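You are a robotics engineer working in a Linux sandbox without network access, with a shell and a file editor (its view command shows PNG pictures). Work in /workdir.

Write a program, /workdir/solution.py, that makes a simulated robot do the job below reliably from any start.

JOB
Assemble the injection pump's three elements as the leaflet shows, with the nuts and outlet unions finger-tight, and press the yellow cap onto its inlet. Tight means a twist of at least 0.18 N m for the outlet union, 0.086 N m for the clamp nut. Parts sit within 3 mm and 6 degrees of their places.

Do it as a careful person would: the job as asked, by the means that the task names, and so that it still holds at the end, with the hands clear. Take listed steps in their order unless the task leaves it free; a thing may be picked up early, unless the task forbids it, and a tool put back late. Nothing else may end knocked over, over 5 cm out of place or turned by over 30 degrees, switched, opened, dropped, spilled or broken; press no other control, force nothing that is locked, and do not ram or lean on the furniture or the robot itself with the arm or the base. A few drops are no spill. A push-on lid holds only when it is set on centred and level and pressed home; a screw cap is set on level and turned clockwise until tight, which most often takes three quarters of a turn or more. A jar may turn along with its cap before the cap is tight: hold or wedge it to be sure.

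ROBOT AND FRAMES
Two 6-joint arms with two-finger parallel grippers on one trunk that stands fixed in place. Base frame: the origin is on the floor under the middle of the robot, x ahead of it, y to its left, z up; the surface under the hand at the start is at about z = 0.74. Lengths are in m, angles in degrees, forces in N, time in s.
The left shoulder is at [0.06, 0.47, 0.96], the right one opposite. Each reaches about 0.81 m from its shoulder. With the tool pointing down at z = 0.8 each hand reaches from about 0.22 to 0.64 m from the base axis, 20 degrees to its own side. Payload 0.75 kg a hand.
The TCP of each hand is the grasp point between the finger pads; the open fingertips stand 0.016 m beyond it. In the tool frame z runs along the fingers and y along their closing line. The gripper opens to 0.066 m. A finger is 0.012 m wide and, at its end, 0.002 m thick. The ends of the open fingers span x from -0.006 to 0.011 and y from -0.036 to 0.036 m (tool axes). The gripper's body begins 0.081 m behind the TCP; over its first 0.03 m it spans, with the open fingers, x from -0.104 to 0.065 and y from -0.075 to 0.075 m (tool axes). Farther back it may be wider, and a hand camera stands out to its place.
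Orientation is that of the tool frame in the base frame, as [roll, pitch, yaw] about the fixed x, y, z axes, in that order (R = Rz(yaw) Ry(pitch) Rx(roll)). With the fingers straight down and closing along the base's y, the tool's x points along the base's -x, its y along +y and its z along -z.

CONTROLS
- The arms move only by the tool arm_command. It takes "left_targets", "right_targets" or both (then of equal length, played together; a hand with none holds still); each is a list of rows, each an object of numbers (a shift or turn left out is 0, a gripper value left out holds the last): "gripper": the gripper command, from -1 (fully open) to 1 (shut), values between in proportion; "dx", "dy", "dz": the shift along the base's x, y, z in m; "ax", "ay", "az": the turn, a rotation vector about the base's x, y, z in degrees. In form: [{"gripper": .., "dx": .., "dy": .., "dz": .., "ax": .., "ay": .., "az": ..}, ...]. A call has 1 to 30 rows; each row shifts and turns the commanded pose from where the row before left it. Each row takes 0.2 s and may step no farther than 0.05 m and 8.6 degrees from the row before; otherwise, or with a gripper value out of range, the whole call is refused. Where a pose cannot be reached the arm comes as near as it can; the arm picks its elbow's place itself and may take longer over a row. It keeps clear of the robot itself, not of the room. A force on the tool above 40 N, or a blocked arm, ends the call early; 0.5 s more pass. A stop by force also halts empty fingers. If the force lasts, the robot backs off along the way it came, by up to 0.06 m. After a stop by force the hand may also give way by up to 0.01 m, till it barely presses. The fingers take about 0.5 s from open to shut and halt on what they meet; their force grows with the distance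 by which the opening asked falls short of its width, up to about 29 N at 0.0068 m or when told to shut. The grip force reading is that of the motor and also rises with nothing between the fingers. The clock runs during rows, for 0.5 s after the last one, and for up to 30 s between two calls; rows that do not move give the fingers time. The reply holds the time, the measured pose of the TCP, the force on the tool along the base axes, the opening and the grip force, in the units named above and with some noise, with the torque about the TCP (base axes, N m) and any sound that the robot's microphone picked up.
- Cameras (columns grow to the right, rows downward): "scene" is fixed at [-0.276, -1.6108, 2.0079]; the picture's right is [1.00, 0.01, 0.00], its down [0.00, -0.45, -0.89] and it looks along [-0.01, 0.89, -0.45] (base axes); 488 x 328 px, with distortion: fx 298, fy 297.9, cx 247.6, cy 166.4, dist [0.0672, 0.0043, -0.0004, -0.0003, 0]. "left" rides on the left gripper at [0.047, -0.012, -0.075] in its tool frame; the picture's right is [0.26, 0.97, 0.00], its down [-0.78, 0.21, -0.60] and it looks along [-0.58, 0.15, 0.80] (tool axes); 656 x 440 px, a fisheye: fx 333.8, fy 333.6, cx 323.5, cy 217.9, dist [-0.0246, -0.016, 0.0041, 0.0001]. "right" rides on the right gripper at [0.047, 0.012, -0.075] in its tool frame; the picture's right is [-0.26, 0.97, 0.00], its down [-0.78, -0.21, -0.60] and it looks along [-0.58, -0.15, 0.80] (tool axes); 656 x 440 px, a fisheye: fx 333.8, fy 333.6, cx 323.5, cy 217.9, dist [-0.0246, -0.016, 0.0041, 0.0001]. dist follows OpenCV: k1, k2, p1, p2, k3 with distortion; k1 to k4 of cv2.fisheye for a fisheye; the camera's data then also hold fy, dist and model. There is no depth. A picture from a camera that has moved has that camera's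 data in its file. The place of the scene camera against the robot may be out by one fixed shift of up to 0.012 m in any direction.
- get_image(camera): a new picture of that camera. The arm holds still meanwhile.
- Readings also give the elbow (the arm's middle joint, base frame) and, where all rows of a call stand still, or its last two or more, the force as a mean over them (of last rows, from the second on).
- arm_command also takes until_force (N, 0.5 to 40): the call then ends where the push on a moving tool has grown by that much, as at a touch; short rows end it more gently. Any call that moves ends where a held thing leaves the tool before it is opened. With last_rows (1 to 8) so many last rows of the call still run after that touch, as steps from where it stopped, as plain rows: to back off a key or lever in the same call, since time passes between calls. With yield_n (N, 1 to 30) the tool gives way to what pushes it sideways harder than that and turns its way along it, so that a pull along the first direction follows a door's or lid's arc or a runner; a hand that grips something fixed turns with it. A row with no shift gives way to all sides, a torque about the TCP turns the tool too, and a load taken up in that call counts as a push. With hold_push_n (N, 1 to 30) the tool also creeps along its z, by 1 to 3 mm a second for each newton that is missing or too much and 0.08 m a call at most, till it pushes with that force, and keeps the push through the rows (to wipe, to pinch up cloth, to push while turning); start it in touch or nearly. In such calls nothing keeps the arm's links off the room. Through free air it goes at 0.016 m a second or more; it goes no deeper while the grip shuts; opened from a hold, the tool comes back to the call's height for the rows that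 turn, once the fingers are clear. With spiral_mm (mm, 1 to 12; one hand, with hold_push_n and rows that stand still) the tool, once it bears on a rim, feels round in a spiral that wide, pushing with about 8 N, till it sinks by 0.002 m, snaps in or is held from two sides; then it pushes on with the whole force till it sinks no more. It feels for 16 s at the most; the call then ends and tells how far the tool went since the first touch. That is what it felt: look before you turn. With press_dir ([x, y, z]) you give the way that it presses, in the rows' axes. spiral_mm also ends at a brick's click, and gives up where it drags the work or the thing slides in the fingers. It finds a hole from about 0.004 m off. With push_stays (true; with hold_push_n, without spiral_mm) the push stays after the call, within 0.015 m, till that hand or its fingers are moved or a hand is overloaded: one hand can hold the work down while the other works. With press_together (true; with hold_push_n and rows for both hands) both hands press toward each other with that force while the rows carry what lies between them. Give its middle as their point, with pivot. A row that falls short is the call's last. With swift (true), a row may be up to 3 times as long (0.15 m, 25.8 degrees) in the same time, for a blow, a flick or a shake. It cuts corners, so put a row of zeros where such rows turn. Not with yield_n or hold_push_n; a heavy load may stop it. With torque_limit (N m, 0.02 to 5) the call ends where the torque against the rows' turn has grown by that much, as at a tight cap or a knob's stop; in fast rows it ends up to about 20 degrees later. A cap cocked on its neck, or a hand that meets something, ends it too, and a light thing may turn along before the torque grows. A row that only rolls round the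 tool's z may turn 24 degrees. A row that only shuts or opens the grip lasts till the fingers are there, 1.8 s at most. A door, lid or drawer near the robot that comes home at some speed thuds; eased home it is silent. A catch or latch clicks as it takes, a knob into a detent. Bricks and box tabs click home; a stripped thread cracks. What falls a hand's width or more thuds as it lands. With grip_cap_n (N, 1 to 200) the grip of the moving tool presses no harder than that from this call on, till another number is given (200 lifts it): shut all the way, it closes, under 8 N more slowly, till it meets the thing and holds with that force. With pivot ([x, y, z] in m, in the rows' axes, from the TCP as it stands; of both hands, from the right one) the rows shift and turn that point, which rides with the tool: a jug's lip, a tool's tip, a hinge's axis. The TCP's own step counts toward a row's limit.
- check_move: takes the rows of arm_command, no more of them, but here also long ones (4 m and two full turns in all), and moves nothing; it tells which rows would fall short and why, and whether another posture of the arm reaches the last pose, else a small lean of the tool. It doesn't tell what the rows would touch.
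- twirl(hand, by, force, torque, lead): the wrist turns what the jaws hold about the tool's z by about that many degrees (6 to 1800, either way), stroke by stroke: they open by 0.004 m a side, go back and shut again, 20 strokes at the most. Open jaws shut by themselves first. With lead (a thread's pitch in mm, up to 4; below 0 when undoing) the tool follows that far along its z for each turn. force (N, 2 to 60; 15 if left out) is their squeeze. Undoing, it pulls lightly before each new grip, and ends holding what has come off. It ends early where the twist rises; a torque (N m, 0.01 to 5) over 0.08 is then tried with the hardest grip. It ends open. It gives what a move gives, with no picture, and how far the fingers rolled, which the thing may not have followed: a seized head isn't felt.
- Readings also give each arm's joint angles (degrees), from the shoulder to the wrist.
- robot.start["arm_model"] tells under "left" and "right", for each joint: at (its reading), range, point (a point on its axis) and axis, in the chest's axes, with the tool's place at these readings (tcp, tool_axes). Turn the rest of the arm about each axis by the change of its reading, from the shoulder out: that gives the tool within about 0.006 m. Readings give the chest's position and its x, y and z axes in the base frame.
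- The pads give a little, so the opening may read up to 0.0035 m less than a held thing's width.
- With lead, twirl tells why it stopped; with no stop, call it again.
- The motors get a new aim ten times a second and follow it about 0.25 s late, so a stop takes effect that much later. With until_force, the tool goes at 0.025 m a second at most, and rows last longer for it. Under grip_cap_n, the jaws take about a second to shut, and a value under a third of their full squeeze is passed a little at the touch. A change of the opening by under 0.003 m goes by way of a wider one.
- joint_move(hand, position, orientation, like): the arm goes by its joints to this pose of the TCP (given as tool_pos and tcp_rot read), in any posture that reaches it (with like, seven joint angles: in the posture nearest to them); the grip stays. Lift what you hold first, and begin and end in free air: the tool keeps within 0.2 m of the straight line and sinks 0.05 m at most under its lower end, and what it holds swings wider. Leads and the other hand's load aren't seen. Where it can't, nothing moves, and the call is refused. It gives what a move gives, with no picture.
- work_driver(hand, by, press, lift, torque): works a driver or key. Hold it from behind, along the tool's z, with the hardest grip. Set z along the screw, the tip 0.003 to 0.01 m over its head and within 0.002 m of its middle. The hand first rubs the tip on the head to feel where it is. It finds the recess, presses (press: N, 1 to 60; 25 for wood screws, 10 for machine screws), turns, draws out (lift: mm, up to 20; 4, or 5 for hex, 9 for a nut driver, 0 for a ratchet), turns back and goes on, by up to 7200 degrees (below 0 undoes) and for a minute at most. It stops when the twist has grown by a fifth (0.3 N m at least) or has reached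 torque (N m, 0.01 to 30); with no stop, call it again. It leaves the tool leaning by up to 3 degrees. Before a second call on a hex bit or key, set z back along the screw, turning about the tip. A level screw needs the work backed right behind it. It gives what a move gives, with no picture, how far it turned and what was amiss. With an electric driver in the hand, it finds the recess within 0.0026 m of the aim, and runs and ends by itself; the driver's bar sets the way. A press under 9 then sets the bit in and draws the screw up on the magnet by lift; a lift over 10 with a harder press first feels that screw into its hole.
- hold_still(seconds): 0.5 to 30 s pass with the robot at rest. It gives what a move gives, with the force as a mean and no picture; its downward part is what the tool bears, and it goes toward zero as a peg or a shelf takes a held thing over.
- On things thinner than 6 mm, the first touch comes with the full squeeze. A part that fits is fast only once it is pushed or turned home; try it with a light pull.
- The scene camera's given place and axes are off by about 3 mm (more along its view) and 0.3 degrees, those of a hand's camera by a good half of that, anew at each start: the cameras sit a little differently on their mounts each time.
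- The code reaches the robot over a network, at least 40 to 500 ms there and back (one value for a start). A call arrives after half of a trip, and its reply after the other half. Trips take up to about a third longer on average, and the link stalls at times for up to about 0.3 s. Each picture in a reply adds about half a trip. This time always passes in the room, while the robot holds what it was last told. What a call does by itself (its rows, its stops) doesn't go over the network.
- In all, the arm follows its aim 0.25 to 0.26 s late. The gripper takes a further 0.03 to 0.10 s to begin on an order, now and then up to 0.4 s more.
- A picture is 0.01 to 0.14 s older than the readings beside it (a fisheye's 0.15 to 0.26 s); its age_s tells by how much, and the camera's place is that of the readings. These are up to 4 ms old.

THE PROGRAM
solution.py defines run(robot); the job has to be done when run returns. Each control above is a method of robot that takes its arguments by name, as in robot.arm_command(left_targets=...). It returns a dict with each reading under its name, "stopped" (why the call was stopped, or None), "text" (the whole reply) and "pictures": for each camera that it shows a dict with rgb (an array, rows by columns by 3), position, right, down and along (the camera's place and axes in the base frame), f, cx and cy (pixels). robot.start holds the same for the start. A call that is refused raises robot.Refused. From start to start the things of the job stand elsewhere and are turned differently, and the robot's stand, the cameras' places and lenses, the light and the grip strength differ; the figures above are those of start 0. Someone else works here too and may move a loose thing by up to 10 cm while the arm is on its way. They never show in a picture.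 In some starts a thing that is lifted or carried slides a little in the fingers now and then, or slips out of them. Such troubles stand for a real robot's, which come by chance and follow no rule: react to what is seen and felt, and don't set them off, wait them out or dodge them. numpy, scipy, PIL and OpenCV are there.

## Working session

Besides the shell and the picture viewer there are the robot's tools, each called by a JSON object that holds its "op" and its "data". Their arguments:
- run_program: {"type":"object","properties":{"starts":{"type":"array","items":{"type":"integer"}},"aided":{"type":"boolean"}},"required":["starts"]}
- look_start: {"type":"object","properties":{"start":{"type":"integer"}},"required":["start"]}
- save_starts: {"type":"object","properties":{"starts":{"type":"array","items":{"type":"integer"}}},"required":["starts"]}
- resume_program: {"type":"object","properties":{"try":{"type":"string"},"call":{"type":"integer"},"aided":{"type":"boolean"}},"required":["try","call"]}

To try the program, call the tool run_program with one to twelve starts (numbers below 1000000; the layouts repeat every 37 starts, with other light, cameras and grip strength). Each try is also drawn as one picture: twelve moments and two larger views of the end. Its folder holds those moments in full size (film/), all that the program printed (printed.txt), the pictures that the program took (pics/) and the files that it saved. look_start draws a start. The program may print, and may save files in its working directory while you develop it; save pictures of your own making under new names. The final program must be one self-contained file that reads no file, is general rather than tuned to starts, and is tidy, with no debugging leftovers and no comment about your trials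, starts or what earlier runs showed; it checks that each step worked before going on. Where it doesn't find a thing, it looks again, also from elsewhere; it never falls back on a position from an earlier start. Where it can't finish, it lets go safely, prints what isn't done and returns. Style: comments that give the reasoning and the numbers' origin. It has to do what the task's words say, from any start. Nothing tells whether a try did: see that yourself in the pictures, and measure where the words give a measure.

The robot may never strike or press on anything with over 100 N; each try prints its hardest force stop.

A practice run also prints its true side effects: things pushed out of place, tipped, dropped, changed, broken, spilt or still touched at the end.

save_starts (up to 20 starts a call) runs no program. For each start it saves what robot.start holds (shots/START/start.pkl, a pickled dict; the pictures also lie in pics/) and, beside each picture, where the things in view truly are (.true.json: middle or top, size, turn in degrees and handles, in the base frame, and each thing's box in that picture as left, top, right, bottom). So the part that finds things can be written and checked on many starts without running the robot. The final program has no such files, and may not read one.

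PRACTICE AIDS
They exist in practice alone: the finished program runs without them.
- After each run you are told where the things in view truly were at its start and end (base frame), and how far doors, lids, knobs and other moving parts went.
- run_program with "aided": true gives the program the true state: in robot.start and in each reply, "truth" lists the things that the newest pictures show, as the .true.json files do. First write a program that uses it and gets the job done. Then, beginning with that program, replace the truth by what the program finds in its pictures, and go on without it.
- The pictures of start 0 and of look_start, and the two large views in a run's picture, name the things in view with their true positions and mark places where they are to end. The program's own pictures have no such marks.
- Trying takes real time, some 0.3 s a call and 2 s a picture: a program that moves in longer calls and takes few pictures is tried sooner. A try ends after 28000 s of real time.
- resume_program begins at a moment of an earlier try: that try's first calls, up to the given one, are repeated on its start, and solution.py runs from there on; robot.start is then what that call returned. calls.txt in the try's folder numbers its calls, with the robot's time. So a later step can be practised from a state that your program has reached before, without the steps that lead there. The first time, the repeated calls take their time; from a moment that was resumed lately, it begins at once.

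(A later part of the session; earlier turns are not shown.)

{"op": "run_program", "data": {"starts": [43,44,45,46,47,48,49,50,51,52,53,54], "aided": true}}

```text
start 43: the program ran to its end; ended at 2284 s after 1020 calls; force stops 0; side effects: none; picture: runs/043_start43/film.png
truly, at the start (base frame, m): flanged barrel middle [0.65, 0.363, 0.776], turned -90.0 degrees; valve seat middle [0.459, 0.301, 0.751], turned -68.0 degrees; delivery valve middle [0.495, 0.353, 0.759], turned -90.0 degrees; delivery spring middle [0.5, -0.212, 0.755], turned -83.0 degrees; flanged barrel middle [0.65, 0.305, 0.776], turned -90.0 degrees; valve seat middle [0.466, 0.202, 0.751], turned -95.0 degrees; delivery valve middle [0.495, 0.295, 0.759], turned -90.0 degrees; delivery spring middle [0.498, -0.264, 0.755], turned -95.0 degrees; flanged barrel middle [0.65, 0.247, 0.776], turned -90.0 degrees; valve seat middle [0.649, 0.187, 0.751], turned -118.0 degrees; delivery valve middle [0.495, 0.237, 0.759], turned -90.0 degrees; delivery spring middle [0.495, -0.297, 0.755], turned -86.0 degrees; clamp plate middle [0.65, -0.28, 0.759], turned -90.0 degrees; outlet union middle [0.586, -0.185, 0.769], turned -74.0 degrees; outlet union middle [0.579, -0.258, 0.769], turned -84.0 degrees; outlet union middle [0.442, -0.356, 0.769], turned -116.0 degrees
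truly, at the end (base frame, m): flanged barrel middle [0.565, 0.03, 0.858], turned -89.0 degrees; flanged barrel middle [0.565, 0.08, 0.858], turned -90.0 degrees; flanged barrel middle [0.565, -0.02, 0.858], turned -90.0 degrees; clamp plate middle [0.565, 0.03, 0.873], turned -90.0 degrees; outlet union middle [0.565, 0.08, 0.909], turned -66.0 degrees; outlet union middle [0.565, 0.03, 0.909], turned -121.0 degrees; outlet union middle [0.565, -0.02, 0.909], turned 173.0 degrees; clamp nut middle [0.565, 0.12, 0.881], turned -73.0 degrees; dust cap middle [0.507, 0.102, 0.855], turned -36.0 degrees
valve seat at y = 0 mm: the jaws did not close on the valve seat as they should
built 19
wall 2964 (robot 2851) cpu 102 calls 1020 pics 115 MB 280

start 44: the program ran to its end; ended at 2333 s after 984 calls; force stops 0; side effects: none; picture: runs/043_start44/film.png
truly, at the start (base frame, m): flanged barrel middle [0.65, 0.363, 0.776], turned -90.0 degrees; valve seat middle [0.54, 0.36, 0.751], turned -60.0 degrees; delivery valve middle [0.495, 0.353, 0.759], turned -90.0 degrees; delivery spring middle [0.496, -0.192, 0.755], turned -94.0 degrees; flanged barrel middle [0.65, 0.305, 0.776], turned -90.0 degrees; valve seat middle [0.555, 0.288, 0.751], turned -107.0 degrees; delivery valve middle [0.495, 0.295, 0.759], turned -90.0 degrees; delivery spring middle [0.495, -0.265, 0.755], turned -85.0 degrees; flanged barrel middle [0.65, 0.247, 0.776], turned -90.0 degrees; valve seat middle [0.594, 0.235, 0.751], turned -93.0 degrees; delivery valve middle [0.495, 0.237, 0.759], turned -90.0 degrees; delivery spring middle [0.491, -0.32, 0.755], turned -89.0 degrees; clamp plate middle [0.65, -0.28, 0.759], turned -90.0 degrees; outlet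 union middle [0.444, -0.164, 0.769], turned -96.0 degrees; outlet union middle [0.596, -0.232, 0.769], turned -93.0 degrees; outlet union middle [0.575, -0.298, 0.769], turned -71.0 degrees
truly, at the end (base frame, m): flanged barrel middle [0.565, 0.03, 0.858], turned -90.0 degrees; flanged barrel middle [0.565, 0.08, 0.858], turned -91.0 degrees; clamp plate middle [0.565, 0.029, 0.873], turned -90.0 degrees; outlet union middle [0.565, 0.08, 0.909], turned -122.0 degrees; outlet union middle [0.565, 0.03, 0.909], turned -122.0 degrees; outlet union middle [0.565, -0.02, 0.909], turned -101.0 degrees; clamp nut middle [0.565, 0.12, 0.881], turned -72.0 degrees; dust cap middle [0.507, 0.102, 0.855], turned -102.0 degrees
built 19
wall 2960 (robot 2826) cpu 112 calls 984 pics 109 MB 283

start 45: the program ran to its end; ended at 2158 s after 1010 calls; force stops 0; side effects: none; picture: runs/043_start45/film.png
truly, at the start (base frame, m): flanged barrel middle [0.65, 0.363, 0.776], turned -90.0 degrees; valve seat middle [0.455, 0.375, 0.751], turned -54.0 degrees; delivery valve middle [0.495, 0.353, 0.759], turned -90.0 degrees; delivery spring middle [0.487, -0.197, 0.755], turned -85.0 degrees; flanged barrel middle [0.65, 0.305, 0.776], turned -90.0 degrees; valve seat middle [0.44, 0.306, 0.751], turned -63.0 degrees; delivery valve middle [0.495, 0.295, 0.759], turned -90.0 degrees; delivery spring middle [0.5, -0.226, 0.755], turned -82.0 degrees; flanged barrel middle [0.65, 0.247, 0.776], turned -90.0 degrees; valve seat middle [0.451, 0.145, 0.751], turned -90.0 degrees; delivery spring middle [0.503, -0.299, 0.755], turned -88.0 degrees; clamp plate middle [0.65, -0.28, 0.759], turned -90.0 degrees; outlet union middle [0.594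, -0.196, 0.769], turned -93.0 degrees; outlet union middle [0.451, -0.139, 0.769], turned -54.0 degrees; outlet union middle [0.584, -0.33, 0.769], turned -115.0 degrees; clamp nut middle [0.433, -0.311, 0.746], turned -111.0 degrees
truly, at the end (base frame, m): flanged barrel middle [0.565, 0.03, 0.858], turned -89.0 degrees; flanged barrel middle [0.565, 0.08, 0.858], turned -91.0 degrees; clamp plate middle [0.565, 0.031, 0.873], turned -90.0 degrees; outlet union middle [0.565, 0.08, 0.909], turned -123.0 degrees; outlet union middle [0.565, -0.02, 0.909], turned -48.0 degrees; outlet union middle [0.565, 0.03, 0.909], turned -123.0 degrees; clamp nut middle [0.565, 0.12, 0.881], turned -74.0 degrees; dust cap middle [0.507, 0.102, 0.855], turned -115.0 degrees
clamp nut at y = 90 mm: the jaws did not close on the clamp nut as they should
built 19
wall 2822 (robot 2725) cpu 85 calls 1010 pics 114 MB 280

start 46: the program ran to its end; ended at 2049 s after 987 calls; force stops 0; side effects: none; picture: runs/043_start46/film.png
truly, at the start (base frame, m): flanged barrel middle [0.65, 0.363, 0.776], turned -90.0 degrees; valve seat middle [0.551, 0.346, 0.751], turned -89.0 degrees; delivery valve middle [0.495, 0.353, 0.759], turned -90.0 degrees; delivery spring middle [0.503, -0.197, 0.755], turned -97.0 degrees; flanged barrel middle [0.65, 0.305, 0.776], turned -90.0 degrees; valve seat middle [0.455, 0.242, 0.751], turned -85.0 degrees; delivery valve middle [0.495, 0.295, 0.759], turned -90.0 degrees; delivery spring middle [0.499, -0.258, 0.755], turned -91.0 degrees; flanged barrel middle [0.65, 0.247, 0.776], turned -90.0 degrees; valve seat middle [0.481, 0.2, 0.751], turned -59.0 degrees; delivery valve middle [0.495, 0.237,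 0.759], turned -90.0 degrees; delivery spring middle [0.488, -0.294, 0.755], turned -97.0 degrees; clamp plate middle [0.65, -0.28, 0.759], turned -90.0 degrees; outlet union middle [0.558, -0.216, 0.769], turned -74.0 degrees; outlet union middle [0.544, -0.275, 0.769], turned -94.0 degrees; outlet union middle [0.539, -0.326, 0.769], turned -86.0 degrees
truly, at the end (base frame, m): flanged barrel middle [0.565, 0.08, 0.858], turned -91.0 degrees; flanged barrel middle [0.565, 0.03, 0.858], turned -89.0 degrees; clamp plate middle [0.565, 0.029, 0.873], turned -90.0 degrees; outlet union middle [0.565, 0.08, 0.909], turned -122.0 degrees; outlet union middle [0.565, -0.02, 0.909], turned -41.0 degrees; outlet union middle [0.565, 0.03, 0.909], turned -122.0 degrees; clamp nut middle [0.565, 0.12, 0.881], turned -74.0 degrees; dust cap middle [0.507, 0.102, 0.855], turned -129.0 degrees
built 19
wall 2656 (robot 2540) cpu 100 calls 987 pics 109 MB 280

start 47: the program ran to its end; ended at 2070 s after 1022 calls; force stops 0; side effects: none; picture: runs/043_start47/film.png
truly, at the start (base frame, m): flanged barrel middle [0.65, 0.363, 0.776], turned -90.0 degrees; valve seat middle [0.573, 0.333, 0.751], turned -93.0 degrees; delivery valve middle [0.495, 0.353, 0.759], turned -90.0 degrees; delivery spring middle [0.493, -0.202, 0.755], turned -86.0 degrees; flanged barrel middle [0.65, 0.305, 0.776], turned -90.0 degrees; valve seat middle [0.56, 0.277, 0.751], turned -84.0 degrees; delivery valve middle [0.495, 0.295, 0.759], turned -90.0 degrees; delivery spring middle [0.499, -0.239, 0.755], turned -90.0 degrees; flanged barrel middle [0.65, 0.247, 0.776], turned -90.0 degrees; valve seat middle [0.591, 0.225, 0.751], turned -115.0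 degrees; delivery valve middle [0.495, 0.237, 0.759], turned -90.0 degrees; delivery spring middle [0.495, -0.298, 0.755], turned -115.0 degrees; clamp plate middle [0.65, -0.28, 0.759], turned -90.0 degrees; outlet union middle [0.576, -0.204, 0.769], turned -122.0 degrees; outlet union middle [0.582, -0.282, 0.769], turned -98.0 degrees; outlet union middle [0.454, -0.36, 0.769], turned -101.0 degrees
truly, at the end (base frame, m): flanged barrel middle [0.565, 0.03, 0.858], turned -90.0 degrees; flanged barrel middle [0.565, 0.08, 0.858], turned -91.0 degrees; clamp plate middle [0.565, 0.03, 0.873], turned -90.0 degrees; outlet union middle [0.565, -0.02, 0.909], turned -160.0 degrees; outlet union middle [0.565, 0.03, 0.909], turned -119.0 degrees; outlet union middle [0.565, 0.08, 0.909], turned -121.0 degrees; clamp nut middle [0.565, 0.12, 0.881], turned -43.0 degrees; dust cap middle [0.507, 0.102, 0.855], turned -114.0 degrees
clamp nut at y = 90 mm: the jaws did not close on the clamp nut as they should
built 19
wall 2786 (robot 2645) cpu 126 calls 1022 pics 121 MB 280

start 48: the program ran to its end; ended at 1958 s after 948 calls; force stops 0; side effects: none; picture: runs/043_start48/film.png
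truly, at the start (base frame, m): flanged barrel middle [0.65, 0.363, 0.776], turned -90.0 degrees; valve seat middle [0.446, 0.301, 0.751], turned -65.0 degrees; delivery valve middle [0.495, 0.353, 0.759], turned -90.0 degrees; delivery spring middle [0.494, -0.206, 0.755], turned -88.0 degrees; flanged barrel middle [0.65, 0.305, 0.776], turned -90.0 degrees; valve seat middle [0.445, 0.187, 0.751], turned -110.0 degrees; delivery valve middle [0.495, 0.295, 0.759], turned -90.0 degrees; delivery spring middle [0.488, -0.269, 0.755], turned -97.0 degrees; flanged barrel middle [0.65, 0.247, 0.776], turned -90.0 degrees; valve seat middle [0.519, 0.197, 0.751], turned -83.0 degrees; delivery valve middle [0.495, 0.237, 0.759], turned -90.0 degrees; delivery spring middle [0.486, -0.301, 0.755], turned -90.0 degrees; clamp plate middle [0.65, -0.28, 0.759], turned -90.0 degrees; outlet union middle [0.581, -0.172, 0.769], turned -93.0 degrees; outlet union middle [0.587, -0.275, 0.769], turned -108.0 degrees; outlet union middle [0.586, -0.339, 0.769], turned -102.0 degrees
truly, at the end (base frame, m): flanged barrel middle [0.565, 0.03, 0.858], turned -89.0 degrees; delivery spring middle [0.51, 0.112, 0.756], turned 8.0 degrees; flanged barrel middle [0.565, 0.08, 0.858], turned -89.0 degrees; delivery valve middle [0.565, -0.019, 0.895], turned -61.0 degrees; clamp plate middle [0.565, 0.029, 0.873], turned -90.0 degrees; outlet union middle [0.581, -0.172, 0.769], turned -93.0 degrees; outlet union middle [0.565, 0.08, 0.909], turned -63.0 degrees; outlet union middle [0.565, 0.03, 0.909], turned -122.0 degrees; clamp nut middle [0.565, 0.12, 0.881], turned -57.0 degrees; dust cap middle [0.507, 0.102, 0.855], turned -94.0 degrees
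delivery spring at y = 50 mm: the delivery spring is not in its place
delivery spring at y = -50 mm: no delivery spring can be gripped
delivery spring at y = -50 mm: no delivery spring can be gripped
delivery spring at y = -50 mm: no delivery spring can be gripped
FAILED delivery spring at y = -50 mm Trouble('the delivery spring at y = -50 mm could not be fitted')
built 17
wall 2336 (robot 2208) cpu 112 calls 948 pics 119 MB 299

start 49: the program ran to its end; ended at 2387 s after 986 calls; force stops 0; side effects: none; picture: runs/043_start49/film.png
truly, at the start (base frame, m): flanged barrel middle [0.65, 0.363, 0.776], turned -90.0 degrees; valve seat middle [0.515, 0.394, 0.751], turned -52.0 degrees; delivery valve middle [0.495, 0.353, 0.759], turned -90.0 degrees; delivery spring middle [0.496, -0.202, 0.755], turned -87.0 degrees; flanged barrel middle [0.65, 0.305, 0.776], turned -90.0 degrees; valve seat middle [0.538, 0.299, 0.751], turned -90.0 degrees; delivery valve middle [0.495, 0.295, 0.759], turned -90.0 degrees; delivery spring middle [0.49, -0.279, 0.755], turned -95.0 degrees; flanged barrel middle [0.65, 0.247, 0.776], turned -90.0 degrees; valve seat middle [0.572, 0.228, 0.751], turned -119.0 degrees; delivery valve middle [0.495, 0.237, 0.759], turned -90.0 degrees; delivery spring middle [0.495, -0.308, 0.755], turned -90.0 degrees; clamp plate middle [0.65, -0.28, 0.759], turned -90.0 degrees; outlet union middle [0.574, -0.2, 0.769], turned -119.0 degrees; outlet union middle [0.582, -0.282, 0.769], turned -82.0 degrees; outlet union middle [0.57, -0.333, 0.769], turned -100.0 degrees
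truly, at the end (base frame, m): flanged barrel middle [0.565, 0.03, 0.858], turned -89.0 degrees; flanged barrel middle [0.565, 0.08, 0.858], turned -91.0 degrees; clamp plate middle [0.565, 0.029, 0.873], turned -90.0 degrees; outlet union middle [0.565, -0.02, 0.909], turned -163.0 degrees; outlet union middle [0.565, 0.08, 0.909], turned -122.0 degrees; outlet union middle [0.565, 0.03, 0.909], turned -121.0 degrees; clamp nut middle [0.565, 0.12, 0.881], turned -55.0 degrees; dust cap middle [0.507, 0.102, 0.855], turned -90.0 degrees
built 19
wall 2993 (robot 2877) cpu 105 calls 986 pics 113 MB 280

start 50: the program ran to its end; ended at 1896 s after 991 calls; force stops 0; side effects: none; picture: runs/043_start50/film.png
truly, at the start (base frame, m): valve seat middle [0.549, 0.338, 0.751], turned -68.0 degrees; delivery valve middle [0.495, 0.353, 0.759], turned -90.0 degrees; delivery spring middle [0.499, -0.22, 0.755], turned -82.0 degrees; flanged barrel middle [0.65, 0.305, 0.776], turned -90.0 degrees; valve seat middle [0.534, 0.278, 0.751], turned -113.0 degrees; delivery valve middle [0.495, 0.295, 0.759], turned -90.0 degrees; delivery spring middle [0.491, -0.258, 0.755], turned -79.0 degrees; delivery valve middle [0.495, 0.237, 0.759], turned -90.0 degrees; delivery spring middle [0.49, -0.3, 0.755], turned -90.0 degrees; clamp plate middle [0.65, -0.28, 0.759], turned -90.0 degrees; outlet union middle [0.549, -0.213, 0.769], turned -70.0 degrees; outlet union middle [0.592, -0.278, 0.769], turned -80.0 degrees; outlet union middle [0.594, -0.341, 0.769], turned -78.0 degrees; clamp nut middle [0.677, -0.411, 0.746], turned -107.0 degrees
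truly, at the end (base frame, m): flanged barrel middle [0.565, -0.02, 0.858], turned -91.0 degrees; flanged barrel middle [0.565, 0.08, 0.858], turned -91.0 degrees; flanged barrel middle [0.565, 0.03, 0.858], turned -89.0 degrees; clamp plate middle [0.565, 0.03, 0.873], turned -90.0 degrees; outlet union middle [0.565, 0.08, 0.909], turned -121.0 degrees; outlet union middle [0.565, -0.02, 0.909], turned -42.0 degrees; outlet union middle [0.565, 0.03, 0.909], turned -121.0 degrees; clamp nut middle [0.565, 0.12, 0.881], turned -14.0 degrees; dust cap middle [0.507, 0.102, 0.855], turned -51.0 degrees
built 19
wall 2594 (robot 2497) cpu 86 calls 991 pics 110 MB 280

start 51: the program ran to its end; ended at 1761 s after 866 calls; force stops 0; side effects: none; picture: runs/043_start51/film.png
truly, at the start (base frame, m): flanged barrel middle [0.65, 0.363, 0.776], turned -90.0 degrees; valve seat middle [0.455, 0.325, 0.751], turned -52.0 degrees; delivery valve middle [0.495, 0.353, 0.759], turned -90.0 degrees; delivery spring middle [0.497, -0.22, 0.755], turned -78.0 degrees; flanged barrel middle [0.65, 0.305, 0.776], turned -90.0 degrees; valve seat middle [0.534, 0.317, 0.751], turned -63.0 degrees; delivery valve middle [0.495, 0.295, 0.759], turned -90.0 degrees; delivery spring middle [0.489, -0.261, 0.755], turned -89.0 degrees; flanged barrel middle [0.65, 0.247, 0.776], turned -90.0 degrees; delivery valve middle [0.495, 0.237, 0.759], turned -90.0 degrees; clamp plate middle [0.65, -0.28, 0.759], turned -90.0 degrees; outlet union middle [0.553, -0.201, 0.769], turned -85.0 degrees; outlet union middle [0.564, -0.276, 0.769], turned -103.0 degrees; outlet union middle [0.578, -0.331, 0.769], turned -95.0 degrees; clamp nut middle [0.442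, -0.301, 0.746], turned -58.0 degrees; dust cap middle [0.565, 0.461, 0.748], turned -116.0 degrees
truly, at the end (base frame, m): delivery valve middle [0.495, 0.353, 0.759], turned -90.0 degrees; flanged barrel middle [0.565, 0.03, 0.858], turned -90.0 degrees; flanged barrel middle [0.565, 0.08, 0.858], turned -90.0 degrees; clamp plate middle [0.565, 0.029, 0.873], turned -90.0 degrees; outlet union middle [0.553, -0.201, 0.769], turned -85.0 degrees; outlet union middle [0.565, -0.02, 0.909], turned -163.0 degrees; outlet union middle [0.565, 0.03, 0.909], turned -122.0 degrees; clamp nut middle [0.565, 0.12, 0.881], turned -42.0 degrees; dust cap middle [0.507, 0.102, 0.855], turned -156.0 degrees
valve seat at y = 50 mm: no valve seat can be gripped
valve seat at y = 50 mm: no valve seat can be gripped
valve seat at y = 50 mm: no valve seat can be gripped
FAILED valve seat at y = 50 mm Trouble('the valve seat at y = 50 mm could not be fitted')
built 15
wall 2077 (robot 1975) cpu 89 calls 866 pics 103 MB 314

start 52: the program ran to its end; ended at 1625 s after 810 calls; force stops 0; side effects: none; picture: runs/043_start52/film.png
truly, at the start (base frame, m): flanged barrel middle [0.65, 0.363, 0.776], turned -90.0 degrees; valve seat middle [0.59, 0.364, 0.751], turned -93.0 degrees; delivery valve middle [0.495, 0.353, 0.759], turned -90.0 degrees; delivery spring middle [0.495, -0.192, 0.755], turned -90.0 degrees; flanged barrel middle [0.65, 0.305, 0.776], turned -90.0 degrees; valve seat middle [0.45, 0.284, 0.751], turned -90.0 degrees; delivery valve middle [0.495, 0.295, 0.759], turned -90.0 degrees; delivery spring middle [0.489, -0.223, 0.755], turned -94.0 degrees; flanged barrel middle [0.65, 0.247, 0.776], turned -90.0 degrees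; delivery valve middle [0.495, 0.237, 0.759], turned -90.0 degrees; delivery spring middle [0.487, -0.316, 0.755], turned -94.0 degrees; clamp plate middle [0.65, -0.28, 0.759], turned -90.0 degrees; outlet union middle [0.568, -0.188, 0.769], turned -85.0 degrees; outlet union middle [0.597, -0.277, 0.769], turned -83.0 degrees; outlet union middle [0.538, -0.342, 0.769], turned -92.0 degrees; clamp nut middle [0.414, -0.365, 0.746], turned -67.0 degrees
truly, at the end (base frame, m): delivery valve middle [0.495, 0.353, 0.759], turned -90.0 degrees; flanged barrel middle [0.565, 0.08, 0.858], turned -91.0 degrees; delivery spring middle [0.489, -0.223, 0.755], turned -94.0 degrees; flanged barrel middle [0.565, 0.03, 0.858], turned -89.0 degrees; clamp plate middle [0.565, 0.029, 0.873], turned -90.0 degrees; outlet union middle [0.565, 0.03, 0.909], turned 3.0 degrees; outlet union middle [0.565, -0.02, 0.909], turned -37.0 degrees; outlet union middle [0.538, -0.342, 0.769], turned -92.0 degrees; clamp nut middle [0.565, 0.12, 0.881], turned 20.0 degrees; dust cap middle [0.507, 0.102, 0.855], turned -105.0 degrees
valve seat at y = 50 mm: no valve seat can be gripped
valve seat at y = 50 mm: no valve seat can be gripped
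valve seat at y = 50 mm: no valve seat can be gripped
FAILED valve seat at y = 50 mm Trouble('the valve seat at y = 50 mm could not be fitted')
built 15
wall 2067 (robot 1933) cpu 117 calls 810 pics 90 MB 264

start 53: the program ran to its end; ended at 1430 s after 742 calls; force stops 0; side effects: none; picture: runs/043_start53/film.png
truly, at the start (base frame, m): flanged barrel middle [0.65, 0.363, 0.776], turned -90.0 degrees; valve seat middle [0.585, 0.347, 0.751], turned -86.0 degrees; delivery valve middle [0.495, 0.353, 0.759], turned -90.0 degrees; delivery spring middle [0.501, -0.183, 0.755], turned -94.0 degrees; flanged barrel middle [0.65, 0.305, 0.776], turned -90.0 degrees; valve seat middle [0.539, 0.325, 0.751], turned -88.0 degrees; delivery valve middle [0.495, 0.295, 0.759], turned -90.0 degrees; delivery spring middle [0.504, -0.254, 0.755], turned -89.0 degrees; flanged barrel middle [0.65, 0.247, 0.776], turned -90.0 degrees; valve seat middle [0.442, 0.121, 0.751], turned -93.0 degrees; delivery valve middle [0.495, 0.237, 0.759], turned -90.0 degrees; delivery spring middle [0.493, -0.286, 0.755], turned -103.0 degrees; clamp plate middle [0.65, -0.28, 0.759], turned -90.0 degrees; outlet union middle [0.599, -0.198, 0.769], turned -89.0 degrees; outlet union middle [0.552, -0.212, 0.769], turned -94.0 degrees; outlet union middle [0.442, -0.259, 0.769], turned -112.0 degrees
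truly, at the end (base frame, m): flanged barrel middle [0.565, 0.03, 0.858], turned -91.0 degrees; flanged barrel middle [0.565, 0.08, 0.858], turned -91.0 degrees; flanged barrel middle [0.565, -0.02, 0.858], turned -91.0 degrees; clamp plate middle [0.691, -0.269, 0.743], turned -90.0 degrees; outlet union middle [0.565, 0.08, 0.909], turned -60.0 degrees; outlet union middle [0.565, 0.03, 0.909], turned -119.0 degrees; outlet union middle [0.565, -0.02, 0.909], turned -161.0 degrees; clamp nut middle [0.383, -0.397, 0.746], turned -81.0 degrees; dust cap middle [0.507, 0.102, 0.855], turned -143.0 degrees
clamp plate: the clamp plate slipped out
clamp plate: no clamp plate can be gripped
clamp plate: no clamp plate can be gripped
clamp plate: no clamp plate can be gripped
FAILED clamp plate Trouble('the clamp plate could not be fitted')
built 16
wall 1616 (robot 1505) cpu 98 calls 742 pics 99 MB 280

start 54: the program ran to its end; ended at 1846 s after 891 calls; force stops 0; side effects: none; picture: runs/043_start54/film.png
truly, at the start (base frame, m): flanged barrel middle [0.65, 0.363, 0.776], turned -90.0 degrees; valve seat middle [0.57, 0.336, 0.751], turned -103.0 degrees; delivery valve middle [0.495, 0.353, 0.759], turned -90.0 degrees; delivery spring middle [0.497, -0.205, 0.755], turned -86.0 degrees; flanged barrel middle [0.65, 0.305, 0.776], turned -90.0 degrees; valve seat middle [0.506, 0.2, 0.751], turned -115.0 degrees; delivery valve middle [0.495, 0.295, 0.759], turned -90.0 degrees; delivery spring middle [0.495, -0.25, 0.755], turned -90.0 degrees; flanged barrel middle [0.65, 0.247, 0.776], turned -90.0 degrees; valve seat middle [0.448, 0.163, 0.751], turned -73.0 degrees; delivery valve middle [0.495, 0.237, 0.759], turned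 -90.0 degrees; delivery spring middle [0.489, -0.319, 0.755], turned -84.0 degrees; clamp plate middle [0.65, -0.28, 0.759], turned -90.0 degrees; outlet union middle [0.596, -0.181, 0.769], turned -90.0 degrees; outlet union middle [0.453, -0.16, 0.769], turned -64.0 degrees; outlet union middle [0.587, -0.254, 0.769], turned -99.0 degrees
truly, at the end (base frame, m): flanged barrel middle [0.565, 0.03, 0.858], turned -89.0 degrees; delivery spring middle [0.711, 0.14, 0.746], turned -83.0 degrees; flanged barrel middle [0.565, 0.08, 0.858], turned -91.0 degrees; clamp plate middle [0.565, 0.03, 0.873], turned -90.0 degrees; outlet union middle [0.596, -0.181, 0.769], turned -90.0 degrees; outlet union middle [0.565, 0.03, 0.909], turned -32.0 degrees; outlet union middle [0.565, 0.08, 0.909], turned -62.0 degrees; clamp nut middle [0.565, 0.12, 0.881], turned -134.0 degrees; dust cap middle [0.507, 0.102, 0.855], turned -72.0 degrees
delivery spring at y = 50 mm: the delivery spring is not in its place
delivery spring at y = -50 mm: no delivery spring can be gripped
delivery spring at y = -50 mm: no delivery spring can be gripped
delivery spring at y = -50 mm: no delivery spring can be gripped
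FAILED delivery spring at y = -50 mm Trouble('the delivery spring at y = -50 mm could not be fitted')
built 17
wall 2232 (robot 2117) cpu 97 calls 891 pics 108 MB 284
```

```bash
cd /workdir; ls; ls src dev; wc -l src/*.py final.py; ls runs | tail -30; free -m
```

```text
__pycache__
build.py
dev
final.py
lib.py
mont.py
old
onefile.py
pics
runs
shots
solution.py
src
start0
tab.py
dev:
__pycache__
ba1.py
ba2.py
ba3.py
ba_a.pkl
ba_b.pkl
bot.py
cam.py
dbg.py
dims.py
fing.py
fs.py
gauge.py
gauge2.py
harness.py
held.pkl
jm1.py
jm2.py
kfit.py
kin.py
kres.py
mock.py
pba.py
plot.py
pose0.pkl
pose1.pkl
pumpdim.pkl
sfm.py
sfm1.log
sight.pkl
stats.py
sv.py
sv0.pkl
sv1.pkl
sv2.pkl
sv3.pkl
sv4.pkl
sv5.pkl
sv6.pkl
sv7.pkl
sv8.pkl
sv9.pkl
t1.py
t10.py
t11.py
t12.py
t13.py
t2.py
t20.py
t21.py
t22.py
t23.py
t24.py
t3.py
t30.py
t31.py
t32.py
t4.py
t40.py
t41.py
t42.py
t43.py
t44.py
t45.py
t46.py
t47.py
t48.py
t49.py
t5.py
t50.py
t51.py
t52.py
t53.py
t54.py
t55.py
t56.py
t57.py
t58.py
t59.py
t6.py
t60.py
t61.py
t62.py
t63.py
t64.py
t65.py
t66.py
t67.py
t7.py
t8.py
t9.py
tap.py
truth0.pkl
view.py
vs.py
vv.py

src:
10_kin.py
20_shape.py
22_view.py
24_fit.py
26_models.py
30_arm.py
40_calib.py
42_search.py
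50_bench.py
55_plan.py
60_handle.py
70_job.py
   172 src/10_kin.py
   151 src/20_shape.py
    82 src/22_view.py
   109 src/24_fit.py
   127 src/26_models.py
   205 src/30_arm.py
    84 src/40_calib.py
   190 src/42_search.py
   235 src/50_bench.py
   140 src/55_plan.py
   245 src/60_handle.py
   210 src/70_job.py
  1927 final.py
  3877 total
040_start17
040_start18
040_start19
040_start38
040_start39
040_start40
040_start41
040_start42
041_start0
041_start1
042_start13
042_start16
042_start2
042_start3
042_start38
042_start4
042_start40
042_start6
043_start43
043_start44
043_start45
043_start46
043_start47
043_start48
043_start49
043_start50
043_start51
043_start52
043_start53
043_start54
               total        used        free      shared  buff/cache   available
Mem:            3984         370        3013          13         857        3614
Swap:              0           0           0
```

```bash
cd /workdir; cat src/55_plan.py
```

```text
# ---------------------------------------------------------------- choosing how to grip

SPARE = 14 * MM         # how much wider than a part the jaws open
STAND_OFF = 65 * MM     # from here the camera sees a part whole, just below the fingertips
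STROKE = 60 * DEG       # from one pair of a hexagon's flats to the next
SPINS = np.arange(36) * 10 * DEG

# grip: the tool's pose in the part's frame. width: the part's between the pads. goal: its pose when put down.
Plan = collections.namedtuple('Plan', 'merit arm part grip width goal')


def best(plans):
    """The plan of the highest merit, or one with no arm if none will do."""
    return max([Plan(-np.inf, *[None] * 5), *plans], key=lambda plan: plan.merit)


def backed(tool, distance):
    return tool @ pose((0, 0, -distance))


def heading_of(tool):
    return np.arctan2(-tool[0, 1], tool[1, 1])


def grips(kind, anyhow):
    """Ways to grip a part: tool pose, width, and turns of that round the part, each with what speaks against it.

    To be fitted, a part is held near its top with the camera underneath, and a hexagon by its flats.
    Just to be moved or stood up, it may be held anyhow."""
    if kind is PLATE:
        # Across the plate near its middle, or its weight would swing it. The hand leans along it, and to fit
        # it also to the side, which keeps the shoulder off its stop. On the bare table it has to grip high.
        ways = itertools.product((-6, -10, -14), (0, 5.5), (50, 46, 54), (10, 6, 14))
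        for offset, height, lean, side in [(0, 5.5, lean, 0) for lean in range(0, 51, 10)] if anyhow else ways:
            grip = pose(np.array([0, offset, height]) * MM, rot_y(-side * DEG) @ leaning(90 * DEG, lean * DEG))
            against = (abs(offset + 6) + height + abs(lean - 50) + abs(side - 10)) / 3 * (not anyhow)
            yield grip @ pose(-PAD), kind.width, [(0, against), (np.pi, against)]
        return
    for rank, (height, width) in enumerate(kind.holds if anyhow else kind.holds[:1]):
        leans = range(15, 56, 5)
        if anyhow:      # from the end that the hold is nearer to, or from the side
            leans = [-90, -70, *range(-50, 65, 5), 75, 90] if height > 0.4 * kind.height else range(125, 181, 10)
        askew = np.abs(wrap(SPINS, STROKE)) / DEG * (kind.period == STROKE and width == kind.width)
        for lean in leans:
            # The steeper the camera looks down, the better it sees into holes.
            against = min(abs(lean - 15) / 15, 2.5) - 1 + 2 * rank + askew / 5
            spins = [pair for pair, off in zip(zip(SPINS, against), askew) if anyhow or off < 1]
            yield pose(height * UP, leaning(0, lean * DEG)) @ pose(-PAD), width, spins


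class Planner(Bench):
    """Rates ways to pick a part up and put it down."""

    def clearance(self, tools, opening, but=None):
        points = gripper_points(round(opening, 3))
        floor = TABLE - 5 * MM * (points[:, 2] > 0)       # only the fingertips may brush the table
        return room(np.array([apply(tool, points) for tool in tools]), self.bodies(but), 8 * MM, floor).min()

    def rate(self, arm, part, tool, width, rise=45 * MM, sweep=0):
        """Merit of a grip, with the ways there and away and with a sweep round the part's axis.

        It is the room for the gripper in mm, up to 8, less something for a stretched or twisted arm
        and for each time that such a grip has failed."""
        if tool[2, 2] > -np.cos(65 * DEG) or not comfortable(arm.joints_for(tool)):
            return -np.inf
        pad = pose(apply(tool, PAD))
        tools = [tool, backed(tool, 20 * MM), backed(tool, STAND_OFF), lifted(tool, rise)]
        tools += [pad @ spun(share * sweep) @ inverse(pad) @ tool for share in (-0.5, -0.25, 0.25, 0.5) if sweep]
        joints = list(itertools.takewhile(comfortable, map(arm.joints_for, tools)))
        if len(joints) < len(tools):
            return -np.inf
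        elbow, wrist = np.min(joints, 0)[[2, 4]] / DEG
        twist = abs(wrap(heading_of(tool) - bearing(arm.hand, tool[:3, 3]))) / DEG
        failures = sum(arm is other and np.abs(gap(tool, old) / np.repeat([10 * MM, 15 * DEG], 3)).max() < 1
                       for other, old in self.misses)
        return (self.clearance(tools, width + SPARE, part) / MM - 3 * failures
                + min(elbow - 50, 0) / 5 + min(wrist - 30, 0) / 8 - min(twist, 80) / 40)

    def plan(self, arm, part, goals, drawback, anyhow=False, **way):
        """The best way for an arm to take a part to one of the goals, turned about its own axis as need be."""
        options = []
        for grip, width, spins in grips(part.kind, anyhow):
            puts = [(self.rate(arm, part, goal @ grip, width, **way), goal) for goal in goals]
            puts = [(put, goal) for put, goal in puts if put > -3]
            for spin, against in spins if puts else ():
                pick = self.rate(arm, part, part.pose @ spun(spin) @ grip, width)
                options += [Plan(min(pick, put) + (pick + put) / 4 - against - drawback(goal @ spun(-spin)),
                                 arm, part, spun(spin) @ grip, width, goal @ spun(-spin))
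                            for put, goal in puts if pick > -3]
        return best(options)

    def plan_fitting(self, parts, place):
        """The best way to take one of these parts straight to a place on the pump."""
        def drawback(goal):
            return np.inf if place.kind.keyed and abs(wrap(yaw_of(inverse(home) @ goal), np.pi)) > DEG else 0

        home = self.pump @ lifted(place.pose, 0 if place.pitch else place.stop)
        goals = [home @ spun(spin) for spin in (SPINS[::18] if place.kind is PLATE else SPINS)]
        return best(self.plan(arm, part, goals, drawback, rise=place.entry + 12 * MM, sweep=STROKE * bool(place.pitch))
                    for arm in self.arms.values() for part in parts)

    def free_spot(self, part):
        """A bare spot in the middle of the table, where both arms reach well."""
        def clearance(spot):
            points = apply(pose(spot + 10 * MM * UP, self.pump[:3, :3]), part.kind.points * [1, 1, 0])
            return room(points, self.bodies(part), 70 * MM, floor=0)

        return max((np.array([x, y, TABLE]) for y in (0.02, -0.02, 0.06, -0.07, 0.11, -0.12) for x in (0.38, 0.35)),
                   key=clearance)

    def rests(self, part, on_side, spin=0):
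        """Poses in which a part can be put down: upright, and perhaps on its side with this spin's heading down.

        The plate has its rack instead, where the fingers can reach below it."""
        kind, spot, stances = part.kind, self.free_spot(part), [np.eye(4)]
        if on_side and kind is not PLATE:
            stances.append(kind.stances[1] @ spun(-90 * DEG - spin))
        return ([pose(spot, self.pump[:3, :3] @ rot_z(yaw)) @ pose(Part(kind, stance).middle * (UP - 1)) @ stance
                 for stance in stances for yaw in SPINS[::2]]
                + [rack.pose @ spun(half) for rack in self.layout if rack.kind is kind is PLATE for half in (0, np.pi)])

    def plan_shift(self, part):
        """The best way to make a part handier. That is upright at the free spot, and turned as on the pump.

        It may take a step on its side to get there, best with its foot pointing away from the robot."""
        def disorder(placed):
            if kind is PLATE and placed[2, 3] > TABLE + 10 * MM:        # on its rack
                return -4
            away = 4 * (np.linalg.norm((Part(kind, placed).middle - spot)[:2]) > 40 * MM)
            if Part(kind, placed).stands:
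                return away + kind.keyed * abs(wrap(yaw_of(inverse(self.pump) @ placed), np.pi)) / (15 * DEG)
            return away + 16 + 4 * placed[0, 2] + 12 * (tilt_of(placed) > 135 * DEG)

        def drawback(goal):
            return disorder(goal) if disorder(goal) < present - 1 else np.inf

        kind, spot = part.kind, self.free_spot(part)
        present = np.inf if part.pose[2, 3] > self.pump[2, 3] - 50 * MM else disorder(part.pose)
        goals = self.rests(part, on_side=not part.stands) if present > 1 else []
        return best(self.plan(arm, part, goals, drawback, anyhow=True) for arm in self.arms.values())
```

```bash
cd /workdir; cat src/70_job.py
```

```text
# ---------------------------------------------------------------- the job

# The leaflet's order. The middle union goes first, while its neighbours are not yet in the way.
PLACES = ([Place(BARREL, 0, y, -36, entry=36, stop=0) for y in ELEMENTS]
          + [Place(PLATE, 0, 0, 7, entry=23, stop=7)]
          + [Place(NUT, 0, y, 13, entry=16, stop=7.6, pitch=1.25, twist=0.086) for y in STUDS]
          + [Place(SEAT, 0, y, 11, entry=13, stop=5) for y in ELEMENTS]
          + [Place(VALVE, 0, y, 19, entry=14, stop=2) for y in ELEMENTS]
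          + [Place(SPRING, 0, y, 40, entry=6, stop=0) for y in ELEMENTS[::-1]]
          + [Place(UNION, 0, y, 17, entry=41, stop=6, pitch=1.5, twist=0.18) for y in (0, -50, 50)]
          + [Place(CAP, *INLET, -15, entry=13, stop=5)])


class Job(Hands):
    def __init__(self, robot):
        super().__init__(robot)
        self.begun = None       # the plan by which a part may have been left at the present place

    def bring(self, place):
        """Pick up a part for a place with an arm that can put it there. Gives the plan followed."""
        for _ in range(6):
            if self.missing() != self.unfound or not any(part.kind is place.kind for part in self.loose):
                self.hunt()
            parts = [part for part in self.loose if part.kind is place.kind]
            if not parts:
                raise Trouble('no %s was found' % place.kind.name)
            plan = self.plan_fitting(parts, place)
            note('plan', plan.merit)
            # With less than about 2 mm of room, it is worth moving the part or a neighbour first.
            shift = self.detour(parts, place, plan) if plan.merit < 2 else None
            if shift:
                self.set_down(shift.arm, self.fetch(shift).goal)
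            elif plan.arm:
                return self.fetch(plan)
            else:
                break
        raise Trouble('no %s can be gripped' % place.kind.name)

    def detour(self, parts, place, plan):
        """A plan to make one of these parts handier, or else to clear a neighbour away. None if neither helps."""
        def distance(other):
            return min(np.linalg.norm(other.middle - part.middle) for part in parts)

        shift = best(map(self.plan_shift, parts))
        if shift.arm and (not plan.arm or shift.merit > max(plan.merit, 0)):
            return shift
        for other in sorted((other for other in self.loose if other not in parts), key=distance)[:3]:
            self.loose.remove(other)
            without = best([self.plan_fitting(parts, place), *map(self.plan_shift, parts)])
            self.loose.append(other)
            shift = self.plan_shift(other) if without.merit > plan.merit + 2 else best([])
            if shift.merit > max(plan.merit, 0):
                return shift

    def insert(self, plan, place):
        """Lower the held part to its stop."""
        def tool(height):
            return lifted(home, height) @ inverse(arm.held.pose)

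        arm, turned = plan.arm, spun(yaw_of(inverse(self.pump) @ plan.goal))
        home = self.pump @ place.pose @ turned
        self.focus = home[:3, 3]
        self.carry(arm, tool(place.entry + 30 * MM))
        for again in range(3):
            arm.glide(tool(place.entry + 8 * MM), 7 * MM)
            home = self.gauge(arm, place, both=again) @ place.pose @ turned
            lowest = tool(place.stop)
            if self.clearance([lowest], arm.width) < -4 * MM or not comfortable(arm.joints_for(lowest), 5 * DEG):
                raise Trouble('the %s sits badly in the jaws' % place.kind.name)
            self.begun, arm.heard = plan._replace(goal=home), ''
            if self.sink(arm, place, home):
                return
        raise Trouble('the %s does not go in' % place.kind.name)

    def fasten(self, plan, place):
        """Fasten the part that is held at its stop, and let go. Tells whether it is fast."""
        arm, fast = plan.arm, True
        if place.pitch:
            # Half a stroke with a light push starts the thread.
            start = lifted(plan.goal, place.stop - 3 * MM)
            arm.follow(arm.path_for(start @ spun(-share * STROKE / 2) @ inverse(arm.held.pose) for share in eased(8)))
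            arm.held = None
            fast = self.run_down(plan, place, place.stop - place.pitch / 12, STROKE / 2)
        for force in (4, 8, 12, 16) if place.kind is CAP else ():
            if 'snap' not in arm.heard:
                arm.press(force)
                note('pressed', force, arm.heard)
        self.let_go(arm)
        return arm.heard.rfind('snap') > arm.heard.rfind('pop') if place.kind is CAP else fast

    def sightings(self, arm, place):
        """What is seen at a place: first from where the hand has let go, then from farther off."""
        if place.kind is not PLATE:
            yield self.locate(arm.look(), place)
        for swing in (-15, 15):
            yield self.locate(self.peer(arm, place, swing * DEG), place)

    def examine(self, arm, place, fast):
        """The pose of the part at a place, or None if it is not there."""
        kind, fits = place.kind, []
        # The black barrel and the glossy union show faint edges. What came tight or snapped on was also felt.
        clear = 0.44 if kind in (BARREL, UNION) or fast and kind in (NUT, CAP) else 0.55
        for fit in self.sightings(arm, place):
            if fit.sure(clear, 35) and (not fast or place.is_home(fit.pose)):
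                return fit.pose
            fits += [fit] * fit.sure(0.38, 35)
        fit = max(fits, key=lambda fit: fit.match, default=None)
        if fit and fit.match < clear:
            # So faint a likeness counts only if the part is nowhere on the table.
            self.hunt()
            if kind not in self.missing():
                return None
            print('%s: seen only faintly' % place.name)
        return fit.pose if fit else None

    def settle(self, plan, place, fast):
        """See that the part at a place is home. One on its thread is turned on; any other is loose again."""
        kind = place.kind
        for _ in range(3):
            seen = self.examine(self.use(plan.arm.hand), place, fast)
            if seen is None:
                self.begun = None
                raise Trouble('the %s is not in its place' % kind.name)
            if fast and place.is_home(seen):
                return self.record(place, Part(kind, place.pose @ spun(yaw_of(seen) * (not kind.keyed))))
            height = seen[2, 3] - place.pose[2, 3]
            if not place.pitch or height > place.stop + 3 * MM:
                self.loose.append(Part(kind, self.pump @ pose(seen[:3, 3], rot_z(yaw_of(seen)))))
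                raise Trouble('the %s does not sit right' % kind.name)
            arm, height = self.use(plan.arm.hand), np.clip(height, 0, place.stop)
            tool = lifted(plan.goal, height) @ plan.grip
            self.travel(arm, backed(tool, STAND_OFF), kind.width + SPARE)
            arm.glide(tool, 7 * MM)
            first = wrap(yaw_of(inverse(plan.goal) @ self.pump @ seen), STROKE)
            fast = self.run_down(plan, place, height - 1 * MM, first)       # the height seen may be 1 mm out
            self.let_go(arm)
        raise Trouble('the %s does not come tight' % kind.name)

    def attempt(self, place):
        fast = not place.pitch and place.kind is not CAP
        if not (self.begun and place.kind in self.missing()):
            self.insert(self.bring(place), place)
            fast = self.fasten(self.begun, place)
        self.settle(self.begun, place, fast)

    def withdraw(self, arm):
        """Get a hand away from whatever it was at, with its part if it still has that."""
        held, arm.held = arm.held, None
        if held:
            arm.jaws(0)
        if held and arm.width > EMPTY:
            arm.held = held
        else:
            self.focus = apply(arm.tool, PAD) if held else self.focus
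            arm.jaws(arm.opening or min(arm.width + SPARE, FULL_OPENING))
        away = lifted(arm.tool, 50 * MM) if arm.held else backed(arm.tool, 40 * MM)
        if comfortable(arm.joints_for(away), 8 * DEG) and away[2, 3] < TABLE + 0.3:
            arm.glide(away, 4 * MM)
        if arm.held:
            self.in_hand(arm, arm.look())

    def clear_hands(self):
        """After trouble: withdraw, and put down what is still held."""
        for arm in self.arms.values():
            if not arm.parked:
                self.withdraw(arm)
        for arm in self.arms.values():
            if arm.held:
                part, grip = arm.held, inverse(arm.held.pose)
                goal = max(self.rests(part, True, heading_of(grip)),       # upright if the grip allows
                           key=lambda goal: self.rate(arm, part, goal @ grip, arm.width) + 10 * goal[2, 2])
                self.set_down(self.use(arm.hand), goal)

    def mount(self, place):
        """Try a place up to ten times, but not beyond the same trouble three times in a row."""
        self.begun, troubles = None, []
        while len(troubles) < 10 and troubles[-3:] != troubles[-1:] * 3 or not troubles:
            try:
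                if troubles:
                    self.clear_hands()
                return self.attempt(place)
            except Trouble as trouble:
                troubles.append(str(trouble))
                print('%s: %s' % (place.name, trouble))
                note_trouble(self)
        raise Trouble('the %s could not be fitted' % place.name)

    def retire(self):
        """Put down what is held and take both hands away."""
        for _ in range(3):
            try:
                self.clear_hands()
                for arm in self.arms.values():
                    self.park(arm)
                return
            except Trouble as trouble:
                print('Clearing the hands: %s' % trouble)


def run(robot):
    job = Job(robot)
    try:
        job.survey()
        for place in PLACES:
            job.mount(place)
    except Trouble as trouble:
        print('Stopped: %s. Not done: %s.' % (trouble, ', '.join(place.name for place in PLACES if place not in job.built)))
    job.retire()
```

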